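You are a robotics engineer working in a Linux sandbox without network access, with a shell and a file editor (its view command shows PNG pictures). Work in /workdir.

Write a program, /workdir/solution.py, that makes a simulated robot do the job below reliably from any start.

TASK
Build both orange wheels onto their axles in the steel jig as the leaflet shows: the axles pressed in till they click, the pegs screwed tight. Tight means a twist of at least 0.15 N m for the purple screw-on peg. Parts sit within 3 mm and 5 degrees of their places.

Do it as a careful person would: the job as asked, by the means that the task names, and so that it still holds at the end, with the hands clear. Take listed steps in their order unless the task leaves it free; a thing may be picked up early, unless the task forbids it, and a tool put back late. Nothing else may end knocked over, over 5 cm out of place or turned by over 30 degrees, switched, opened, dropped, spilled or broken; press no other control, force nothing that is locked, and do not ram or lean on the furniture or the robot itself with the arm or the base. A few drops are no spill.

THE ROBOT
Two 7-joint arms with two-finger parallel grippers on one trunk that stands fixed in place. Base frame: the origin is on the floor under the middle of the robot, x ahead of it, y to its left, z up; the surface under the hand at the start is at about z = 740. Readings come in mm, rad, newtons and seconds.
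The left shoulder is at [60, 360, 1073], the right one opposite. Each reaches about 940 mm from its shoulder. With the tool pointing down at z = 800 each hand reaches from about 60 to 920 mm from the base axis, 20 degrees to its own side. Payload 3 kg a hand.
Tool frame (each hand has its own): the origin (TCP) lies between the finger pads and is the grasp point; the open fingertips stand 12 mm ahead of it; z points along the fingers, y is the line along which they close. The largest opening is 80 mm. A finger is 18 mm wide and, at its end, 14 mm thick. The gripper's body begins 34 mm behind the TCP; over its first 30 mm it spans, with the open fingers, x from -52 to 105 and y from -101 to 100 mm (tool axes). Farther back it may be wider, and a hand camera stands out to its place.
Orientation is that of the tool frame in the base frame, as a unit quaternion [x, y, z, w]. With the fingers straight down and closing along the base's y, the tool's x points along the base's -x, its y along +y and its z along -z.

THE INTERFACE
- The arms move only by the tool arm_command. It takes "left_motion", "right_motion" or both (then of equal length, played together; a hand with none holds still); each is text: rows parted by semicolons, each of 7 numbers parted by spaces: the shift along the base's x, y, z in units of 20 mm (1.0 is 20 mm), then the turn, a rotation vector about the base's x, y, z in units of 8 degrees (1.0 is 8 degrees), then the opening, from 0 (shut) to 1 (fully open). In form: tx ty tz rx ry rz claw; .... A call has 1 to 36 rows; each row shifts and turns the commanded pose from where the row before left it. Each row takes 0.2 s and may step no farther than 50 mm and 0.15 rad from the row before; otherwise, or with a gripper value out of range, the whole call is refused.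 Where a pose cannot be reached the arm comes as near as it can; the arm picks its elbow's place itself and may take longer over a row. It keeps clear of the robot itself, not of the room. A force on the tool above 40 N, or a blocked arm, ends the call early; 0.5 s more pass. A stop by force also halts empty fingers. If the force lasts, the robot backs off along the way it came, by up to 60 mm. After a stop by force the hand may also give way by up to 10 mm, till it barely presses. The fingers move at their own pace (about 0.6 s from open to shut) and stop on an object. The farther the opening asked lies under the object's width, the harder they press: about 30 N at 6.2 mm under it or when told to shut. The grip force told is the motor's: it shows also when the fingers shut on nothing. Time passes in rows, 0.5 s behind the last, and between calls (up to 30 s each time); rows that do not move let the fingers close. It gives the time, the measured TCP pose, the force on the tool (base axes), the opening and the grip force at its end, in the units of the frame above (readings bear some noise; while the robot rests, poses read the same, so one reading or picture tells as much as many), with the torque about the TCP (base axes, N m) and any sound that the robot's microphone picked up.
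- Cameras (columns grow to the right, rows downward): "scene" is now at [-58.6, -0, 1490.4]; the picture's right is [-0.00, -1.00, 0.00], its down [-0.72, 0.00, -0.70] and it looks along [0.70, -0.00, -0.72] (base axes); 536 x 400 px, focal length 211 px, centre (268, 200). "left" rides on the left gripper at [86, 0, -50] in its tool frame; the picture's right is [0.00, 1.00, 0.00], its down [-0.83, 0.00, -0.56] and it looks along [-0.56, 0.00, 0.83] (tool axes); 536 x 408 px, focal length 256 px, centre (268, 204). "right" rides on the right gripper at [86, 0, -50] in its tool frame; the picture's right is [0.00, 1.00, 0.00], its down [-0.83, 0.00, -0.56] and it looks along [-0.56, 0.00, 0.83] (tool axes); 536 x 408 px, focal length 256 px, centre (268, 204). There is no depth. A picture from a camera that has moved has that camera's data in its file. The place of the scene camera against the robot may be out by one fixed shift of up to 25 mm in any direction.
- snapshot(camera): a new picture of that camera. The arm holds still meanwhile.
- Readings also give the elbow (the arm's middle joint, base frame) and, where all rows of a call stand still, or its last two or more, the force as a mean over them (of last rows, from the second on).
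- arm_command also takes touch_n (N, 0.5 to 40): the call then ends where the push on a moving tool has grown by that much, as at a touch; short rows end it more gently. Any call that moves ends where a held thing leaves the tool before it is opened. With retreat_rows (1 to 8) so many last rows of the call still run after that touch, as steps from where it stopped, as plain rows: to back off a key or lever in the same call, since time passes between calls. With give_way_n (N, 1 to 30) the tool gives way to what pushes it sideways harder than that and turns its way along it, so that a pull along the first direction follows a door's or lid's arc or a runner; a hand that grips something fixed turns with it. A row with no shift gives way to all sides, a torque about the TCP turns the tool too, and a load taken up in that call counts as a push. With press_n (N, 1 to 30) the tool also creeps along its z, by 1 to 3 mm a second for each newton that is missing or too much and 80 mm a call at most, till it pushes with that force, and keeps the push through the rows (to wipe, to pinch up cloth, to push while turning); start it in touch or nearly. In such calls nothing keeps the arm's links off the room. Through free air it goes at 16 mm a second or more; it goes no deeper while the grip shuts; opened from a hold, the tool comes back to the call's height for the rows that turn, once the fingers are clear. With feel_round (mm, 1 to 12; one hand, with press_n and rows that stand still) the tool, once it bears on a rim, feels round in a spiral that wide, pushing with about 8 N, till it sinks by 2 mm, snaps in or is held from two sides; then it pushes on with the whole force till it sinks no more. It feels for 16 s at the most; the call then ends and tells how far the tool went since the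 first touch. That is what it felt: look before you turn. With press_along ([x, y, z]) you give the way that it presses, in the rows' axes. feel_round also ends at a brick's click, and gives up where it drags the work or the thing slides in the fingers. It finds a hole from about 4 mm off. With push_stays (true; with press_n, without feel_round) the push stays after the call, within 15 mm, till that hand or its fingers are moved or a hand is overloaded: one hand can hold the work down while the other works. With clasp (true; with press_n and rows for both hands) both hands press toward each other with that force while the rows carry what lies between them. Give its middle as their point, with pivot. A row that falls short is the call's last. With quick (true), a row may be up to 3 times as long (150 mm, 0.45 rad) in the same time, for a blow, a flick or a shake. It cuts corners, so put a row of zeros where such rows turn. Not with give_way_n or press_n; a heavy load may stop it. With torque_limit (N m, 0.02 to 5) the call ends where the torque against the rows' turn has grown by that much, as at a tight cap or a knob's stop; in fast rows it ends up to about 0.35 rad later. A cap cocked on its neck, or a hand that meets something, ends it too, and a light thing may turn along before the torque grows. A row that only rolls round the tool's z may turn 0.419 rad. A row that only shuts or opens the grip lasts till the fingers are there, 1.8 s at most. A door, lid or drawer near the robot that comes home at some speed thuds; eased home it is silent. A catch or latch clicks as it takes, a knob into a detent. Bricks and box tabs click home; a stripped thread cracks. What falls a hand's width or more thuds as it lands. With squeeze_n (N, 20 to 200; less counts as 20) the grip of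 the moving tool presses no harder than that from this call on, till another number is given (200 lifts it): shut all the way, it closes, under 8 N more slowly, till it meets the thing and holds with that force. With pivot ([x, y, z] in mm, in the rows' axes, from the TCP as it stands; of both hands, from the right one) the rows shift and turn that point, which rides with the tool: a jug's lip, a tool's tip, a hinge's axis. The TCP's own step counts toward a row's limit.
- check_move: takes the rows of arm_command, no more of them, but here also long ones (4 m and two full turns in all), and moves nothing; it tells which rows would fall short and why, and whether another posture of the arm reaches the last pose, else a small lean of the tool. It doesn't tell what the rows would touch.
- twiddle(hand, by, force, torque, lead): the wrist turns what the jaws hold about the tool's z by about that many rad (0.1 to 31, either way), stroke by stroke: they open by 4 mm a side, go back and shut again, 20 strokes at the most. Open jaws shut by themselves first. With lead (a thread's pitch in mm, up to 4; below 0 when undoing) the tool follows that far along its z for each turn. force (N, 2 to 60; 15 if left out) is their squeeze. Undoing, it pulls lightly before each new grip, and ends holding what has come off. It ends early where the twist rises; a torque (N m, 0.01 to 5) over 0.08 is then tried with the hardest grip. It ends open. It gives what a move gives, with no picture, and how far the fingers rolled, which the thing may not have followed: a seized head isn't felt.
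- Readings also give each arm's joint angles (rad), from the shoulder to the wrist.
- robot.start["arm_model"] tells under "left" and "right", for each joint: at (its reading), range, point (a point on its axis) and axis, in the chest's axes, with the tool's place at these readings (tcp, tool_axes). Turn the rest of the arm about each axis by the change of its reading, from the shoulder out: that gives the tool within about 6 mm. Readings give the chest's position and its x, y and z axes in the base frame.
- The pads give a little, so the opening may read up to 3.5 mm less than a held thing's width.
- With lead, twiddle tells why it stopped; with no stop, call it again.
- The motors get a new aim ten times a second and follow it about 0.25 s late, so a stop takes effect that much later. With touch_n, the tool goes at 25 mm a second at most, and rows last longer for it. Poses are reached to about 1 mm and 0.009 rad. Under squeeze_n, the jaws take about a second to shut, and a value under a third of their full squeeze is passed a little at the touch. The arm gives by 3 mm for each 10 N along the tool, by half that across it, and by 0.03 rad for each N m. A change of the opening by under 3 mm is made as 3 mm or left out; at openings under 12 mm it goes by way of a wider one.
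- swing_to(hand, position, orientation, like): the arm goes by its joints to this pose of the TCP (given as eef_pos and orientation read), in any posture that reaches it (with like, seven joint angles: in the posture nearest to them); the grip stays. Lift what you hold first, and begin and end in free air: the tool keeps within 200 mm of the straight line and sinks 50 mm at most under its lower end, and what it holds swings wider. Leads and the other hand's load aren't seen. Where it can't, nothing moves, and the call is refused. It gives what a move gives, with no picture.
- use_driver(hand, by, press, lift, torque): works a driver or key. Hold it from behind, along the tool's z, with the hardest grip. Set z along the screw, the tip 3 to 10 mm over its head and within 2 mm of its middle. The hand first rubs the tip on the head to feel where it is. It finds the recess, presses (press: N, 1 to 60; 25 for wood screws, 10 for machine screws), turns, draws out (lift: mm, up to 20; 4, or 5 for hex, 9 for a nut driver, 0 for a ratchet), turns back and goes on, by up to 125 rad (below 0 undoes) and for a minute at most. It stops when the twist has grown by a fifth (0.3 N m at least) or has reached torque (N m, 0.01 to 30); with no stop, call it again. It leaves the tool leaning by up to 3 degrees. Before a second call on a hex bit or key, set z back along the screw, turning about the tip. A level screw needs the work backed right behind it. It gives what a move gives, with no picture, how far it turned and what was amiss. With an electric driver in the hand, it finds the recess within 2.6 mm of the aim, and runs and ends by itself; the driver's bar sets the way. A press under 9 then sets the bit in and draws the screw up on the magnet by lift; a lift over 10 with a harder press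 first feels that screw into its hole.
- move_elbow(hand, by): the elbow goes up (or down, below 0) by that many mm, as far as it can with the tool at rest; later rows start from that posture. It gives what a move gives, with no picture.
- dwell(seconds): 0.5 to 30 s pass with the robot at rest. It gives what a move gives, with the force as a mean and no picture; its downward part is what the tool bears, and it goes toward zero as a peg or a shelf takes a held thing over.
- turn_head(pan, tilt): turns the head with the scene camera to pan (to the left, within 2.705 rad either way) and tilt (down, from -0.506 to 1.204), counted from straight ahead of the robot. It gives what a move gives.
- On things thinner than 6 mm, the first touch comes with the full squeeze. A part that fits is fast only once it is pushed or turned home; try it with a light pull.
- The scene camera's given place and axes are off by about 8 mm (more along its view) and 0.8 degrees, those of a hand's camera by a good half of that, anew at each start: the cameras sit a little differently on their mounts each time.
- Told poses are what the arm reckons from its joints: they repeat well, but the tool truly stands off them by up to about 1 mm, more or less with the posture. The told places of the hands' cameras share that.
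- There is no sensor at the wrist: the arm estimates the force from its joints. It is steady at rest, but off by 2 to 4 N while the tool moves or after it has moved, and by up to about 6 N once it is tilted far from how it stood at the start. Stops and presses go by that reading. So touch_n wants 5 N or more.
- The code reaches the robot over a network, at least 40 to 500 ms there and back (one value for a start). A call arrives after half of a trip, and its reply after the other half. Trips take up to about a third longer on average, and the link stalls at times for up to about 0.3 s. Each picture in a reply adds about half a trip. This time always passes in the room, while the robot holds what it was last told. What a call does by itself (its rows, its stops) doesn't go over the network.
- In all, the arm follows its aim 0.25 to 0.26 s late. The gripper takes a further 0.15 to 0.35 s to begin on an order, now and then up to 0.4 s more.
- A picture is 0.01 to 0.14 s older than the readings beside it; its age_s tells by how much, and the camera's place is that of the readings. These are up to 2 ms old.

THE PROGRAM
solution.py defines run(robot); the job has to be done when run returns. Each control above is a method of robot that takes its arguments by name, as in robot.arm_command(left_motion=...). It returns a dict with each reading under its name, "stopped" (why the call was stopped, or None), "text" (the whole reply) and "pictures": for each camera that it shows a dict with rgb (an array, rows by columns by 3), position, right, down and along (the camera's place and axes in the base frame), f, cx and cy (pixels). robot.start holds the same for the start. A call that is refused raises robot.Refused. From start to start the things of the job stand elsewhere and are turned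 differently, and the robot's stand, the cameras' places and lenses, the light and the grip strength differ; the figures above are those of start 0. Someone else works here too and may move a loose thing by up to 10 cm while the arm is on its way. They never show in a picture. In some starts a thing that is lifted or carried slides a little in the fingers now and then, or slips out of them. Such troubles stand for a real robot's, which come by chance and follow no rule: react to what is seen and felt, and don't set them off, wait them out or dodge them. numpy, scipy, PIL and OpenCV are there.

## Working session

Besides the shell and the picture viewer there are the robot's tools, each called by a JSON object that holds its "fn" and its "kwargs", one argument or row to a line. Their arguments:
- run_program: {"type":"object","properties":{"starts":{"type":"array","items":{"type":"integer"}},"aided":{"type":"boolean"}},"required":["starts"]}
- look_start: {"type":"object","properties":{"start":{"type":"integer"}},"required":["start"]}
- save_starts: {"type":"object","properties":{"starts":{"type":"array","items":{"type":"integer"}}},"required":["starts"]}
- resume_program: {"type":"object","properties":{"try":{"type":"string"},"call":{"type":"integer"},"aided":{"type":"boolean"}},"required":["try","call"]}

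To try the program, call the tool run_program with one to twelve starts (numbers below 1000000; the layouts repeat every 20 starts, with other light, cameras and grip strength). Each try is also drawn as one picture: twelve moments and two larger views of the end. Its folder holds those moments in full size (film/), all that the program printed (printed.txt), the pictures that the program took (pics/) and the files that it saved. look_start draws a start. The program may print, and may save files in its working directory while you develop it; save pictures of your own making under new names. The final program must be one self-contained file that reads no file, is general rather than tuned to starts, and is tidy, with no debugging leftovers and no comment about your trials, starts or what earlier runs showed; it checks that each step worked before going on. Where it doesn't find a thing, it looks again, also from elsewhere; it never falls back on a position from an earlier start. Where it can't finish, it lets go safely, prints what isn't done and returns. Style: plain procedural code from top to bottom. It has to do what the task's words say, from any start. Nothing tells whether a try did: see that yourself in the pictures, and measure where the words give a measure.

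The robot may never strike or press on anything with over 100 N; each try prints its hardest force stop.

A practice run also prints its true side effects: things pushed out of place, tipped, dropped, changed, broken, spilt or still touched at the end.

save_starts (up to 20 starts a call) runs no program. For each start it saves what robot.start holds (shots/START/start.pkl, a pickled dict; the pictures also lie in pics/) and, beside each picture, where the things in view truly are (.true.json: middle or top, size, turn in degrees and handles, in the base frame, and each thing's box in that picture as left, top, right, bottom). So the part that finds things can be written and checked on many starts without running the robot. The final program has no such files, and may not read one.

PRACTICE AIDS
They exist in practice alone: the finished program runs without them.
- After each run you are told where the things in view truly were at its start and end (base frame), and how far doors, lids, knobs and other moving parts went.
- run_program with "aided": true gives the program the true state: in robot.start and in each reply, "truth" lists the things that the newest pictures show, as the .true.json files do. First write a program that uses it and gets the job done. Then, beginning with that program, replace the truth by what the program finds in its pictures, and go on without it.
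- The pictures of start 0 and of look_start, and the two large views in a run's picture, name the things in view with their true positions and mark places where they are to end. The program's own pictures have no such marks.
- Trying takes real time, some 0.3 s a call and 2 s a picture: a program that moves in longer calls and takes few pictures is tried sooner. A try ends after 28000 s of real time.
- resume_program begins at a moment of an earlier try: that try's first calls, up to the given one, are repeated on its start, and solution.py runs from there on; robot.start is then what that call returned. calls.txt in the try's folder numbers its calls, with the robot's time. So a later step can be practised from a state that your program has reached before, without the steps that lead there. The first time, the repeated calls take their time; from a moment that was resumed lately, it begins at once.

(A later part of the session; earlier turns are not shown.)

{"fn": "run_program", "kwargs": {
  "starts": [125,126,132,133,135,137,139,152,153,155,159,173]
}}

```text
start 125: the program ran to its end; ended at 331 s after 170 calls; force stops 0; side effects: none; picture: runs/021_start125/film.png
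truly, at the start (base frame, mm): short gold spacer middle [746.0, 281.0, 764.0], turned -90.0 degrees; blue wheel bearing middle [671.0, 281.0, 763.0], turned -90.0 degrees; short gold spacer middle [746.0, -109.0, 764.0], turned -90.0 degrees; blue wheel bearing middle [671.0, 351.0, 763.0], turned -90.0 degrees; silver core tube middle [671.0, 421.0, 765.0], turned -90.0 degrees; orange scooter wheel middle [846.0, 366.0, 774.0], turned -90.0 degrees; long red spacer middle [746.0, 351.0, 767.0], turned -90.0 degrees; blue wheel bearing middle [671.0, -109.0, 763.0], turned -90.0 degrees; long red spacer middle [746.0, -179.0, 767.0], turned -90.0 degrees; blue wheel bearing middle [671.0, -179.0, 763.0], turned -90.0 degrees; silver core tube middle [671.0, -249.0, 765.0], turned -90.0 degrees; orange scooter wheel middle [846.0, -194.0, 774.0], turned -90.0 degrees; silver short axle middle [851.0, -74.0, 782.0], turned -90.0 degrees; purple screw-on peg middle [842.0, 505.0, 757.0], turned 176.0 degrees; black long axle middle [851.0, 246.0, 788.0], turned -90.0 degrees; purple screw-on peg middle [746.0, -249.0, 775.0], turned -90.0 degrees
truly, at the end (base frame, mm): short gold spacer middle [746.0, -109.0, 764.0], turned -90.0 degrees; orange scooter wheel middle [846.0, 366.0, 774.0], turned -90.0 degrees; long red spacer middle [746.0, 351.0, 767.0], turned -90.0 degrees; blue wheel bearing middle [671.0, -109.0, 763.0], turned -90.0 degrees; blue wheel bearing middle [671.0, -179.0, 763.0], turned -90.0 degrees; silver core tube middle [671.0, -249.0, 765.0], turned -90.0 degrees; orange scooter wheel middle [846.0, -194.0, 774.0], turned -90.0 degrees; purple screw-on peg middle [842.0, 505.0, 757.0], turned 176.0 degrees; purple screw-on peg middle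 [746.0, -249.0, 775.0], turned -90.0 degrees; teal t-shirt middle [876.0, -437.0, 775.0], its own corners (two of the hem, then the upper outer ends) [[881.0, -357.0, 742.0], [899.0, -433.0, 741.0], [778.0, -454.0, 741.0], [949.0, -377.0, 743.0]], the middle of its top edge [824.0, -530.0, 742.0], 17% lying open; steel wheel jig middle [716.0, 86.0, 767.0], turned -90.0 degrees; wheel board middle [766.0, 86.0, 754.0], turned -90.0 degrees
The bearing for the silver axle: it slipped out of the fingers.
The bearing for the silver axle: something is in the way of the fingers.
The bearing for the silver axle: it is not where it was.
Stopped: the bearing is not to be seen.
Not done on the silver axle: bearing, core tube, wheel, bearing, gold spacer, peg.
Not done on the black axle: bearing, core tube, wheel, bearing, red spacer, peg.

start 126: the program ran to its end; ended at 1113 s after 345 calls; force stops 0; side effects: none; picture: runs/021_start126/film.png
truly, at the start (base frame, mm): short gold spacer middle [596.0, 281.0, 764.0], turned -90.0 degrees; blue wheel bearing middle [521.0, 281.0, 763.0], turned -90.0 degrees; short gold spacer middle [596.0, -109.0, 764.0], turned -90.0 degrees; blue wheel bearing middle [521.0, 351.0, 763.0], turned -90.0 degrees; silver core tube middle [521.0, 421.0, 765.0], turned -90.0 degrees; orange scooter wheel middle [696.0, 366.0, 774.0], turned -90.0 degrees; long red spacer middle [596.0, 351.0, 767.0], turned -90.0 degrees; blue wheel bearing middle [521.0, -109.0, 763.0], turned -90.0 degrees; long red spacer middle [596.0, -179.0, 767.0], turned -90.0 degrees; blue wheel bearing middle [521.0, -179.0, 763.0], turned -90.0 degrees; silver core tube middle [521.0, -249.0, 765.0], turned -90.0 degrees;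 orange scooter wheel middle [696.0, -194.0, 774.0], turned -90.0 degrees; silver short axle middle [701.0, -74.0, 782.0], turned -90.0 degrees; purple screw-on peg middle [658.0, 196.0, 775.0], turned -83.0 degrees; black long axle middle [701.0, 246.0, 788.0], turned -90.0 degrees; purple screw-on peg middle [642.0, -338.0, 757.0], turned -176.0 degrees
truly, at the end (base frame, mm): orange scooter wheel middle [566.0, 156.0, 804.0], turned -91.0 degrees; long red spacer middle [566.0, 16.0, 829.0], turned -86.0 degrees; blue wheel bearing middle [566.0, 16.0, 818.0], turned -87.0 degrees; orange scooter wheel middle [566.0, 16.0, 810.0], turned -86.0 degrees; purple screw-on peg middle [566.0, 156.0, 848.0], turned -118.0 degrees; purple screw-on peg middle [566.0, 16.0, 860.0], turned 172.0 degrees; teal t-shirt middle [726.0, -438.0, 775.0], its own corners (two of the hem, then the upper outer ends) [[731.0, -357.0, 742.0], [749.0, -433.0, 741.0], [628.0, -454.0, 741.0], [799.0, -377.0, 743.0]], the middle of its top edge [674.0, -530.0, 742.0], 17% lying open; steel wheel jig middle [566.0, 86.0, 767.0], turned -90.0 degrees; wheel board middle [616.0, 86.0, 754.0], turned -90.0 degrees
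The peg for the silver axle: it is not where it was.
Both wheels are built, the axles have clicked in and the pegs are tight.

start 132: the program ran to its end; ended at 1009 s after 335 calls; force stops 0; side effects: none; picture: runs/021_start132/film.png
truly, at the start (base frame, mm): short gold spacer middle [746.0, 231.0, 764.0], turned -90.0 degrees; blue wheel bearing middle [671.0, 231.0, 763.0], turned -90.0 degrees; short gold spacer middle [746.0, -159.0, 764.0], turned -90.0 degrees; blue wheel bearing middle [671.0, 301.0, 763.0], turned -90.0 degrees; silver core tube middle [671.0, 371.0, 765.0], turned -90.0 degrees; orange scooter wheel middle [846.0, 316.0, 774.0], turned -90.0 degrees; long red spacer middle [746.0, 301.0, 767.0], turned -90.0 degrees; blue wheel bearing middle [671.0, -159.0, 763.0], turned -90.0 degrees; long red spacer middle [746.0, -229.0, 767.0], turned -90.0 degrees; blue wheel bearing middle [671.0, -229.0, 763.0], turned -90.0 degrees; silver core tube middle [671.0, -299.0, 765.0], turned -90.0 degrees; orange scooter wheel middle [846.0, -244.0, 774.0], turned -90.0 degrees; silver short axle middle [851.0, -124.0, 782.0], turned -90.0 degrees; purple screw-on peg middle [574.0, 364.0, 757.0], turned 89.0 degrees; black long axle middle [851.0, 196.0, 788.0], turned -90.0 degrees; purple screw-on peg middle [734.0, -332.0, 775.0], turned -97.0 degrees
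truly, at the end (base frame, mm): orange scooter wheel middle [716.0, 106.0, 804.0], turned -90.0 degrees; long red spacer middle [716.0, -34.0, 829.0], turned -90.0 degrees; blue wheel bearing middle [716.0, -34.0, 818.0], turned -88.0 degrees; orange scooter wheel middle [716.0, -34.0, 810.0], turned -94.0 degrees; purple screw-on peg middle [716.0, 106.0, 848.0], turned -3.0 degrees; black long axle middle [716.0, -34.0, 811.0], turned -90.0 degrees; purple screw-on peg middle [716.0, -34.0, 860.0], turned -134.0 degrees; teal t-shirt middle [876.0, -488.0, 775.0], its own corners (two of the hem, then the upper outer ends) [[881.0, -407.0, 742.0], [899.0, -483.0, 741.0], [778.0, -504.0, 741.0], [949.0, -427.0, 743.0]], the middle of its top edge [824.0, -580.0, 742.0], 17% lying open; steel wheel jig middle [716.0, 36.0, 767.0], turned -90.0 degrees; wheel board middle [766.0, 36.0, 754.0], turned -90.0 degrees
Both wheels are built, the axles have clicked in and the pegs are tight.

start 133: the program ran to its end; ended at 833 s after 299 calls; force stops 0; side effects: none; picture: runs/021_start133/film.png
truly, at the start (base frame, mm): short gold spacer middle [646.0, 231.0, 764.0], turned -90.0 degrees; blue wheel bearing middle [571.0, 231.0, 763.0], turned -90.0 degrees; short gold spacer middle [646.0, -159.0, 764.0], turned -90.0 degrees; blue wheel bearing middle [571.0, 301.0, 763.0], turned -90.0 degrees; silver core tube middle [571.0, 371.0, 765.0], turned -90.0 degrees; orange scooter wheel middle [746.0, 316.0, 774.0], turned -90.0 degrees; long red spacer middle [646.0, 301.0, 767.0], turned -90.0 degrees; blue wheel bearing middle [571.0, -159.0, 763.0], turned -90.0 degrees; long red spacer middle [646.0, -229.0, 767.0], turned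 -90.0 degrees; blue wheel bearing middle [571.0, -229.0, 763.0], turned -90.0 degrees; silver core tube middle [571.0, -299.0, 765.0], turned -90.0 degrees; orange scooter wheel middle [746.0, -244.0, 774.0], turned -90.0 degrees; silver short axle middle [751.0, -124.0, 782.0], turned -90.0 degrees; purple screw-on peg middle [469.0, 406.0, 757.0], turned -95.0 degrees; black long axle middle [751.0, 196.0, 788.0], turned -90.0 degrees; purple screw-on peg middle [646.0, -299.0, 775.0], turned -90.0 degrees
truly, at the end (base frame, mm): orange scooter wheel middle [616.0, 106.0, 804.0], turned -90.0 degrees; long red spacer middle [616.0, -34.0, 829.0], turned -97.0 degrees; blue wheel bearing middle [616.0, -34.0, 818.0], turned -92.0 degrees; long red spacer middle [616.0, -34.0, 791.0], turned -90.0 degrees; orange scooter wheel middle [616.0, -34.0, 810.0], turned -90.0 degrees; purple screw-on peg middle [616.0, 106.0, 848.0], turned 66.0 degrees; black long axle middle [616.0, -34.0, 811.0], turned -88.0 degrees; purple screw-on peg middle [616.0, -34.0, 860.0], turned -126.0 degrees; teal t-shirt middle [776.0, -488.0, 775.0], its own corners (two of the hem, then the upper outer ends) [[781.0, -407.0, 742.0], [799.0, -483.0, 741.0], [678.0, -504.0, 741.0], [849.0, -427.0, 743.0]], the middle of its top edge [724.0, -580.0, 742.0], 17% lying open; steel wheel jig middle [616.0, 36.0, 767.0], turned -90.0 degrees; wheel board middle [666.0, 36.0, 754.0], turned -90.0 degrees
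Both wheels are built, the axles have clicked in and the pegs are tight.

start 135: the program ran to its end; ended at 911 s after 330 calls; force stops 0; side effects: none; picture: runs/021_start135/film.png
truly, at the start (base frame, mm): short gold spacer middle [596.0, 281.0, 764.0], turned -90.0 degrees; blue wheel bearing middle [521.0, 281.0, 763.0], turned -90.0 degrees; short gold spacer middle [596.0, -109.0, 764.0], turned -90.0 degrees; blue wheel bearing middle [521.0, 351.0, 763.0], turned -90.0 degrees; silver core tube middle [521.0, 421.0, 765.0], turned -90.0 degrees; orange scooter wheel middle [696.0, 366.0, 774.0], turned -90.0 degrees; long red spacer middle [596.0, 351.0, 767.0], turned -90.0 degrees; blue wheel bearing middle [521.0, -109.0, 763.0], turned -90.0 degrees; long red spacer middle [596.0, -179.0, 767.0], turned -90.0 degrees; blue wheel bearing middle [521.0, -179.0, 763.0], turned -90.0 degrees; silver core tube middle [521.0, -249.0, 765.0], turned -90.0 degrees; orange scooter wheel middle [696.0, -194.0, 774.0], turned -90.0 degrees; silver short axle middle [701.0, -74.0, 782.0], turned -90.0 degrees; purple screw-on peg middle [658.0, 203.0, 775.0], turned -143.0 degrees; black long axle middle [701.0, 246.0, 788.0], turned -90.0 degrees; purple screw-on peg middle [424.0, -7.0, 757.0], turned 92.0 degrees
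truly, at the end (base frame, mm): short gold spacer middle [566.0, 156.0, 788.0], turned -91.0 degrees; orange scooter wheel middle [566.0, 157.0, 804.0], turned -90.0 degrees; long red spacer middle [566.0, 16.0, 791.0], turned -90.0 degrees; orange scooter wheel middle [566.0, 16.0, 810.0], turned -90.0 degrees; purple screw-on peg middle [566.0, 156.0, 848.0], turned -177.0 degrees; purple screw-on peg middle [566.0, 16.0, 860.0], turned -15.0 degrees; teal t-shirt middle [726.0, -438.0, 775.0], its own corners (two of the hem, then the upper outer ends) [[731.0, -357.0, 742.0], [749.0, -433.0, 741.0], [628.0, -454.0, 741.0], [799.0, -377.0, 743.0]], the middle of its top edge [674.0, -530.0, 742.0], 17% lying open; steel wheel jig middle [566.0, 86.0, 767.0], turned -90.0 degrees; wheel board middle [616.0, 86.0, 754.0], turned -90.0 degrees
The wheel for the black axle: it slipped out of the fingers.
The wheel for the black axle: it slipped out of the fingers.
The peg for the black axle: it slipped out of the fingers.
Both wheels are built, the axles have clicked in and the pegs are tight.

start 137: the program ran to its end; ended at 960 s after 321 calls; force stops 0; side effects: none; picture: runs/021_start137/film.png
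truly, at the start (base frame, mm): short gold spacer middle [696.0, 131.0, 764.0], turned -90.0 degrees; blue wheel bearing middle [621.0, 131.0, 763.0], turned -90.0 degrees; short gold spacer middle [696.0, -259.0, 764.0], turned -90.0 degrees; blue wheel bearing middle [621.0, 201.0, 763.0], turned -90.0 degrees; silver core tube middle [621.0, 271.0, 765.0], turned -90.0 degrees; orange scooter wheel middle [796.0, 216.0, 774.0], turned -90.0 degrees; long red spacer middle [696.0, 201.0, 767.0], turned -90.0 degrees; blue wheel bearing middle [621.0, -259.0, 763.0], turned -90.0 degrees; long red spacer middle [696.0, -329.0, 767.0], turned -90.0 degrees; blue wheel bearing middle [621.0, -329.0, 763.0], turned -90.0 degrees; silver core tube middle [621.0, -399.0, 765.0], turned -90.0 degrees; orange scooter wheel middle [796.0, -344.0, 774.0], turned -90.0 degrees; silver short axle middle [801.0, -224.0, 782.0], turned -90.0 degrees; purple screw-on peg middle [615.0, 363.0, 757.0], turned 5.0 degrees; black long axle middle [801.0, 96.0, 788.0], turned -90.0 degrees; purple screw-on peg middle [719.0, -443.0, 775.0], turned -94.0 degrees
truly, at the end (base frame, mm): orange scooter wheel middle [666.0, 7.0, 804.0], turned -90.0 degrees; long red spacer middle [666.0, -134.0, 829.0], turned -91.0 degrees; blue wheel bearing middle [666.0, -134.0, 818.0], turned -86.0 degrees; orange scooter wheel middle [666.0, -134.0, 810.0], turned -90.0 degrees; purple screw-on peg middle [666.0, 6.0, 848.0], turned -81.0 degrees; black long axle middle [666.0, -134.0, 811.0], turned -92.0 degrees; purple screw-on peg middle [666.0, -134.0, 860.0], turned -133.0 degrees; teal t-shirt middle [826.0, -588.0, 775.0], its own corners (two of the hem, then the upper outer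 ends) [[831.0, -507.0, 742.0], [849.0, -583.0, 741.0], [728.0, -604.0, 741.0], [899.0, -527.0, 743.0]], the middle of its top edge [774.0, -680.0, 742.0], 17% lying open; steel wheel jig middle [666.0, -64.0, 767.0], turned -90.0 degrees; wheel board middle [716.0, -64.0, 754.0], turned -90.0 degrees
Both wheels are built, the axles have clicked in and the pegs are tight.

start 139: the program ran to its end; ended at 867 s after 315 calls; force stops 0; side effects: none; picture: runs/021_start139/film.png
truly, at the start (base frame, mm): short gold spacer middle [596.0, 131.0, 764.0], turned -90.0 degrees; blue wheel bearing middle [521.0, 131.0, 763.0], turned -90.0 degrees; short gold spacer middle [596.0, -259.0, 764.0], turned -90.0 degrees; blue wheel bearing middle [521.0, 201.0, 763.0], turned -90.0 degrees; silver core tube middle [521.0, 271.0, 765.0], turned -90.0 degrees; orange scooter wheel middle [696.0, 216.0, 774.0], turned -90.0 degrees; long red spacer middle [596.0, 201.0, 767.0], turned -90.0 degrees; blue wheel bearing middle [521.0, -259.0, 763.0], turned -90.0 degrees; long red spacer middle [596.0, -329.0, 767.0], turned -90.0 degrees; blue wheel bearing middle [521.0, -329.0, 763.0], turned -90.0 degrees; silver core tube middle [521.0, -399.0, 765.0], turned -90.0 degrees; orange scooter wheel middle [696.0, -344.0, 774.0], turned -90.0 degrees; silver short axle middle [701.0, -224.0, 782.0], turned -90.0 degrees; purple screw-on peg middle [628.0, 355.0, 757.0], turned 177.0 degrees; black long axle middle [701.0, 96.0, 788.0], turned -90.0 degrees; purple screw-on peg middle [581.0, -441.0, 775.0], turned 93.0 degrees
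truly, at the end (base frame, mm): orange scooter wheel middle [566.0, 6.0, 804.0], turned -90.0 degrees; long red spacer middle [566.0, -134.0, 829.0], turned -90.0 degrees; blue wheel bearing middle [566.0, -134.0, 819.0], turned -89.0 degrees; orange scooter wheel middle [566.0, -134.0, 810.0], turned -90.0 degrees; purple screw-on peg middle [566.0, 6.0, 848.0], turned 121.0 degrees; purple screw-on peg middle [566.0, -134.0, 860.0], turned 77.0 degrees; teal t-shirt middle [726.0, -588.0, 775.0], its own corners (two of the hem, then the upper outer ends) [[731.0, -507.0, 742.0], [749.0, -583.0, 741.0], [628.0, -604.0, 741.0], [799.0, -527.0, 743.0]], the middle of its top edge [674.0, -680.0, 742.0], 17% lying open; steel wheel jig middle [566.0, -64.0, 767.0], turned -90.0 degrees; wheel board middle [616.0, -64.0, 754.0], turned -90.0 degrees
Both wheels are built, the axles have clicked in and the pegs are tight.

start 152: the program ran to its end; ended at 931 s after 301 calls; force stops 0; side effects: none; picture: runs/021_start152/film.png
truly, at the start (base frame, mm): short gold spacer middle [746.0, 231.0, 764.0], turned -90.0 degrees; blue wheel bearing middle [671.0, 231.0, 763.0], turned -90.0 degrees; short gold spacer middle [746.0, -159.0, 764.0], turned -90.0 degrees; blue wheel bearing middle [671.0, 301.0, 763.0], turned -90.0 degrees; silver core tube middle [671.0, 371.0, 765.0], turned -90.0 degrees; orange scooter wheel middle [846.0, 316.0, 774.0], turned -90.0 degrees; long red spacer middle [746.0, 301.0, 767.0], turned -90.0 degrees; blue wheel bearing middle [671.0, -159.0, 763.0], turned -90.0 degrees; long red spacer middle [746.0, -229.0, 767.0], turned -90.0 degrees; blue wheel bearing middle [671.0, -229.0, 763.0],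 turned -90.0 degrees; silver core tube middle [671.0, -299.0, 765.0], turned -90.0 degrees; orange scooter wheel middle [846.0, -244.0, 774.0], turned -90.0 degrees; silver short axle middle [851.0, -124.0, 782.0], turned -90.0 degrees; purple screw-on peg middle [574.0, 364.0, 757.0], turned 89.0 degrees; black long axle middle [851.0, 196.0, 788.0], turned -90.0 degrees; purple screw-on peg middle [734.0, -332.0, 775.0], turned -97.0 degrees
truly, at the end (base frame, mm): orange scooter wheel middle [717.0, 107.0, 804.0], turned -90.0 degrees; long red spacer middle [716.0, -33.0, 829.0], turned -90.0 degrees; blue wheel bearing middle [716.0, -34.0, 818.0], turned -91.0 degrees; orange scooter wheel middle [717.0, -34.0, 810.0], turned -90.0 degrees; purple screw-on peg middle [716.0, 106.0, 848.0], turned -4.0 degrees; black long axle middle [716.0, -34.0, 811.0], turned -89.0 degrees; purple screw-on peg middle [716.0, -34.0, 860.0], turned -133.0 degrees; teal t-shirt middle [876.0, -487.0, 775.0], its own corners (two of the hem, then the upper outer ends) [[881.0, -407.0, 742.0], [899.0, -483.0, 741.0], [778.0, -504.0, 741.0], [949.0, -427.0, 743.0]], the middle of its top edge [824.0, -580.0, 742.0], 17% lying open; steel wheel jig middle [716.0, 36.0, 767.0], turned -90.0 degrees; wheel board middle [766.0, 36.0, 754.0], turned -90.0 degrees
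Both wheels are built, the axles have clicked in and the pegs are tight.

start 153: the program ran to its end; ended at 1207 s after 402 calls; force stops 0; side effects: none; picture: runs/021_start153/film.png
truly, at the start (base frame, mm): short gold spacer middle [646.0, 231.0, 764.0], turned -90.0 degrees; blue wheel bearing middle [571.0, 231.0, 763.0], turned -90.0 degrees; short gold spacer middle [646.0, -159.0, 764.0], turned -90.0 degrees; blue wheel bearing middle [571.0, 301.0, 763.0], turned -90.0 degrees; silver core tube middle [571.0, 371.0, 765.0], turned -90.0 degrees; orange scooter wheel middle [746.0, 316.0, 774.0], turned -90.0 degrees; long red spacer middle [646.0, 301.0, 767.0], turned -90.0 degrees; blue wheel bearing middle [571.0, -159.0, 763.0], turned -90.0 degrees; long red spacer middle [646.0, -229.0, 767.0], turned -90.0 degrees; blue wheel bearing middle [571.0, -229.0, 763.0], turned -90.0 degrees; silver core tube middle [571.0, -299.0, 765.0], turned -90.0 degrees; orange scooter wheel middle [746.0, -244.0, 774.0], turned -90.0 degrees; silver short axle middle [751.0, -124.0, 782.0], turned -90.0 degrees; purple screw-on peg middle [469.0, 406.0, 757.0], turned -95.0 degrees; black long axle middle [751.0, 196.0, 788.0], turned -90.0 degrees; purple screw-on peg middle [646.0, -299.0, 775.0], turned -90.0 degrees
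truly, at the end (base frame, mm): orange scooter wheel middle [616.0, 106.0, 804.0], turned -90.0 degrees; long red spacer middle [616.0, -34.0, 829.0], turned 153.0 degrees; blue wheel bearing middle [616.0, -34.0, 818.0], turned -87.0 degrees; orange scooter wheel middle [616.0, -34.0, 810.0], turned -90.0 degrees; purple screw-on peg middle [616.0, 106.0, 848.0], turned 64.0 degrees; black long axle middle [616.0, -34.0, 811.0], turned -90.0 degrees; purple screw-on peg middle [616.0, -34.0, 860.0], turned -126.0 degrees; teal t-shirt middle [776.0, -488.0, 775.0], its own corners (two of the hem, then the upper outer ends) [[781.0, -407.0, 742.0], [799.0, -483.0, 741.0], [678.0, -504.0, 741.0], [849.0, -427.0, 743.0]], the middle of its top edge [724.0, -580.0, 742.0], 17% lying open; steel wheel jig middle [616.0, 36.0, 767.0], turned -90.0 degrees; wheel board middle [666.0, 36.0, 754.0], turned -90.0 degrees
The black axle for the black axle: it slipped out of the fingers.
The red spacer for the black axle: it slipped out of the fingers.
The red spacer for the black axle: it slipped out of the fingers.
Both wheels are built, the axles have clicked in and the pegs are tight.

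start 155: the program ran to its end; ended at 959 s after 295 calls; force stops 0; side effects: none; picture: runs/021_start155/film.png
truly, at the start (base frame, mm): short gold spacer middle [596.0, 281.0, 764.0], turned -90.0 degrees; blue wheel bearing middle [521.0, 281.0, 763.0], turned -90.0 degrees; short gold spacer middle [596.0, -109.0, 764.0], turned -90.0 degrees; blue wheel bearing middle [521.0, 351.0, 763.0], turned -90.0 degrees; silver core tube middle [521.0, 421.0, 765.0], turned -90.0 degrees; orange scooter wheel middle [696.0, 366.0, 774.0], turned -90.0 degrees; long red spacer middle [596.0, 351.0, 767.0], turned -90.0 degrees; blue wheel bearing middle [521.0, -109.0, 763.0], turned -90.0 degrees; long red spacer middle [596.0, -179.0, 767.0], turned -90.0 degrees; blue wheel bearing middle [521.0, -179.0, 763.0], turned -90.0 degrees; silver core tube middle [521.0, -249.0, 765.0], turned -90.0 degrees; orange scooter wheel middle [696.0, -194.0, 774.0], turned -90.0 degrees; silver short axle middle [701.0, -74.0, 782.0], turned -90.0 degrees; purple screw-on peg middle [658.0, 203.0, 775.0], turned -143.0 degrees; black long axle middle [701.0, 246.0, 788.0], turned -90.0 degrees; purple screw-on peg middle [424.0, -7.0, 757.0], turned 92.0 degrees
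truly, at the end (base frame, mm): orange scooter wheel middle [566.0, 156.0, 804.0], turned -90.0 degrees; long red spacer middle [566.0, 16.0, 791.0], turned -92.0 degrees; orange scooter wheel middle [565.0, 16.0, 810.0], turned -90.0 degrees; purple screw-on peg middle [566.0, 156.0, 848.0], turned -175.0 degrees; purple screw-on peg middle [566.0, 16.0, 860.0], turned -79.0 degrees; teal t-shirt middle [726.0, -438.0, 775.0], its own corners (two of the hem, then the upper outer ends) [[731.0, -357.0, 742.0], [749.0, -433.0, 741.0], [628.0, -454.0, 741.0], [799.0, -377.0, 743.0]], the middle of its top edge [674.0, -530.0, 742.0], 17% lying open; steel wheel jig middle [566.0, 86.0, 767.0], turned -90.0 degrees; wheel board middle [616.0, 86.0, 754.0], turned -90.0 degrees
Both wheels are built, the axles have clicked in and the pegs are tight.

start 159: the program ran to its end; ended at 961 s after 323 calls; force stops 0; side effects: none; picture: runs/021_start159/film.png
truly, at the start (base frame, mm): short gold spacer middle [596.0, 131.0, 764.0], turned -90.0 degrees; blue wheel bearing middle [521.0, 131.0, 763.0], turned -90.0 degrees; short gold spacer middle [596.0, -259.0, 764.0], turned -90.0 degrees; blue wheel bearing middle [521.0, 201.0, 763.0], turned -90.0 degrees; silver core tube middle [521.0, 271.0, 765.0], turned -90.0 degrees; orange scooter wheel middle [696.0, 216.0, 774.0], turned -90.0 degrees; long red spacer middle [596.0, 201.0, 767.0], turned -90.0 degrees; blue wheel bearing middle [521.0, -259.0, 763.0], turned -90.0 degrees; long red spacer middle [596.0, -329.0, 767.0], turned -90.0 degrees; blue wheel bearing middle [521.0, -329.0, 763.0], turned -90.0 degrees; silver core tube middle [521.0, -399.0, 765.0], turned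 -90.0 degrees; orange scooter wheel middle [696.0, -344.0, 774.0], turned -90.0 degrees; silver short axle middle [701.0, -224.0, 782.0], turned -90.0 degrees; purple screw-on peg middle [628.0, 355.0, 757.0], turned 177.0 degrees; black long axle middle [701.0, 96.0, 788.0], turned -90.0 degrees; purple screw-on peg middle [581.0, -441.0, 775.0], turned 93.0 degrees
truly, at the end (base frame, mm): orange scooter wheel middle [566.0, 6.0, 804.0], turned -90.0 degrees; long red spacer middle [566.0, -134.0, 829.0], turned -91.0 degrees; blue wheel bearing middle [566.0, -134.0, 818.0], turned -90.0 degrees; long red spacer middle [566.0, -134.0, 791.0], turned -90.0 degrees; orange scooter wheel middle [566.0, -134.0, 810.0], turned -93.0 degrees; purple screw-on peg middle [566.0, 6.0, 848.0], turned 127.0 degrees; purple screw-on peg middle [566.0, -134.0, 860.0], turned -155.0 degrees; teal t-shirt middle [726.0, -588.0, 775.0], its own corners (two of the hem, then the upper outer ends) [[731.0, -507.0, 742.0], [749.0, -583.0, 741.0], [628.0, -604.0, 741.0], [799.0, -527.0, 743.0]], the middle of its top edge [674.0, -680.0, 742.0], 17% lying open; steel wheel jig middle [566.0, -64.0, 767.0], turned -90.0 degrees; wheel board middle [616.0, -64.0, 754.0], turned -90.0 degrees
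The peg for the black axle: it slipped out of the fingers.
The peg for the black axle: it slipped out of the fingers.
Both wheels are built, the axles have clicked in and the pegs are tight.

start 173: the program ran to its end; ended at 809 s after 295 calls; force stops 0; side effects: none; picture: runs/021_start173/film.png
truly, at the start (base frame, mm): short gold spacer middle [646.0, 231.0, 764.0], turned -90.0 degrees; blue wheel bearing middle [571.0, 231.0, 763.0], turned -90.0 degrees; short gold spacer middle [646.0, -159.0, 764.0], turned -90.0 degrees; blue wheel bearing middle [571.0, 301.0, 763.0], turned -90.0 degrees; silver core tube middle [571.0, 371.0, 765.0], turned -90.0 degrees; orange scooter wheel middle [746.0, 316.0, 774.0], turned -90.0 degrees; long red spacer middle [646.0, 301.0, 767.0], turned -90.0 degrees; blue wheel bearing middle [571.0, -159.0, 763.0], turned -90.0 degrees; long red spacer middle [646.0, -229.0, 767.0], turned -90.0 degrees; blue wheel bearing middle [571.0, -229.0, 763.0], turned -90.0 degrees; silver core tube middle [571.0, -299.0, 765.0], turned -90.0 degrees; orange scooter wheel middle [746.0, -244.0, 774.0], turned -90.0 degrees; silver short axle middle [751.0, -124.0, 782.0], turned -90.0 degrees; purple screw-on peg middle [469.0, 406.0, 757.0], turned -95.0 degrees; black long axle middle [751.0, 196.0, 788.0], turned -90.0 degrees; purple screw-on peg middle [646.0, -299.0, 775.0], turned -90.0 degrees
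truly, at the end (base frame, mm): orange scooter wheel middle [616.0, 107.0, 804.0], turned -92.0 degrees; long red spacer middle [616.0, -34.0, 829.0], turned -87.0 degrees; blue wheel bearing middle [616.0, -34.0, 818.0], turned -89.0 degrees; long red spacer middle [616.0, -34.0, 791.0], turned -90.0 degrees; orange scooter wheel middle [616.0, -34.0, 810.0], turned -90.0 degrees; purple screw-on peg middle [616.0, 106.0, 848.0], turned 65.0 degrees; black long axle middle [616.0, -34.0, 811.0], turned -89.0 degrees; purple screw-on peg middle [616.0, -34.0, 860.0], turned -127.0 degrees; teal t-shirt middle [776.0, -488.0, 775.0], its own corners (two of the hem, then the upper outer ends) [[781.0, -407.0, 742.0], [799.0, -483.0, 741.0], [678.0, -504.0, 741.0], [849.0, -427.0, 743.0]], the middle of its top edge [724.0, -580.0, 742.0], 17% lying open; steel wheel jig middle [616.0, 36.0, 767.0], turned -90.0 degrees; wheel board middle [666.0, 36.0, 754.0], turned -90.0 degrees
Both wheels are built, the axles have clicked in and the pegs are tight.
```

```bash
cd /workdir/dev && ls && cat seg.sh && ls ../runs | tail -15 && cat ../runs/021_start125/printed.txt | head -50
```

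```text
cal0.py
col0.py
drop.py
e1.py
e2.py
e3.py
e4.py
e5.py
e6.py
ed.py
ev.py
feat.py
feat_22.pkl
feat_23.pkl
feat_24.pkl
feat_26.pkl
feat_27.pkl
feat_28.pkl
feat_29.pkl
feat_31.pkl
feat_32.pkl
feat_33.pkl
feat_35.pkl
feat_37.pkl
geo.py
geo2.py
hook1.py
hook2.py
jt.py
keys.py
lib.py
main.py
main_010.py
main_011.py
main_012.py
main_014.py
main_015.py
main_016.py
main_017.py
main_021.py
mk.sh
mount_22.pkl
mount_23.pkl
mount_24.pkl
mount_26.pkl
mount_27.pkl
mount_28.pkl
mount_29.pkl
mount_31.pkl
mount_32.pkl
mount_33.pkl
mount_35.pkl
mount_37.pkl
nom.pkl
pad0.py
pad1.py
pad2.py
pad3.py
plan.py
ref.pkl
seg.sh
stats.py
t1.py
t10.py
t11.py
t2.py
t20.py
t21.py
t22.py
t23.py
t24.py
t25.py
t3.py
t4.py
t5.py
t6.py
t7.py
t8.py
t9.py
tail.py
tv.py
v0.py
v1.py
vis.py
#!/bin/bash
# seg.sh run k [k2] : the k-th build_in section(s) of a log
awk -v a=$2 -v b=${3:-$2} '/^== build_in/{n++} n>=a&&n<=b' /workdir/runs/$1/log.txt | sed "s/  */ /g; s/\[ /[/g; s/-> None//; s/ [0-9.]*s$//; s/ el [-0-9]* / /; s/ t [0-9.]* [0-9]* / /; s/ \[0 0 100\]//g; s/the force on the tool changed.*; the c/TOUCH/; s/'//g" | grep -v "# build_in" | cut -c1-${W:-190}
018_start120
019_start113
020_start113
021_start125
021_start126
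021_start132
021_start133
021_start135
021_start137
021_start139
021_start152
021_start153
021_start155
021_start159
021_start173
The bearing for the silver axle: it slipped out of the fingers.
The bearing for the silver axle: something is in the way of the fingers.
The bearing for the silver axle: it is not where it was.
Stopped: the bearing is not to be seen.
Not done on the silver axle: bearing, core tube, wheel, bearing, gold spacer, peg.
Not done on the black axle: bearing, core tube, wheel, bearing, red spacer, peg.
```

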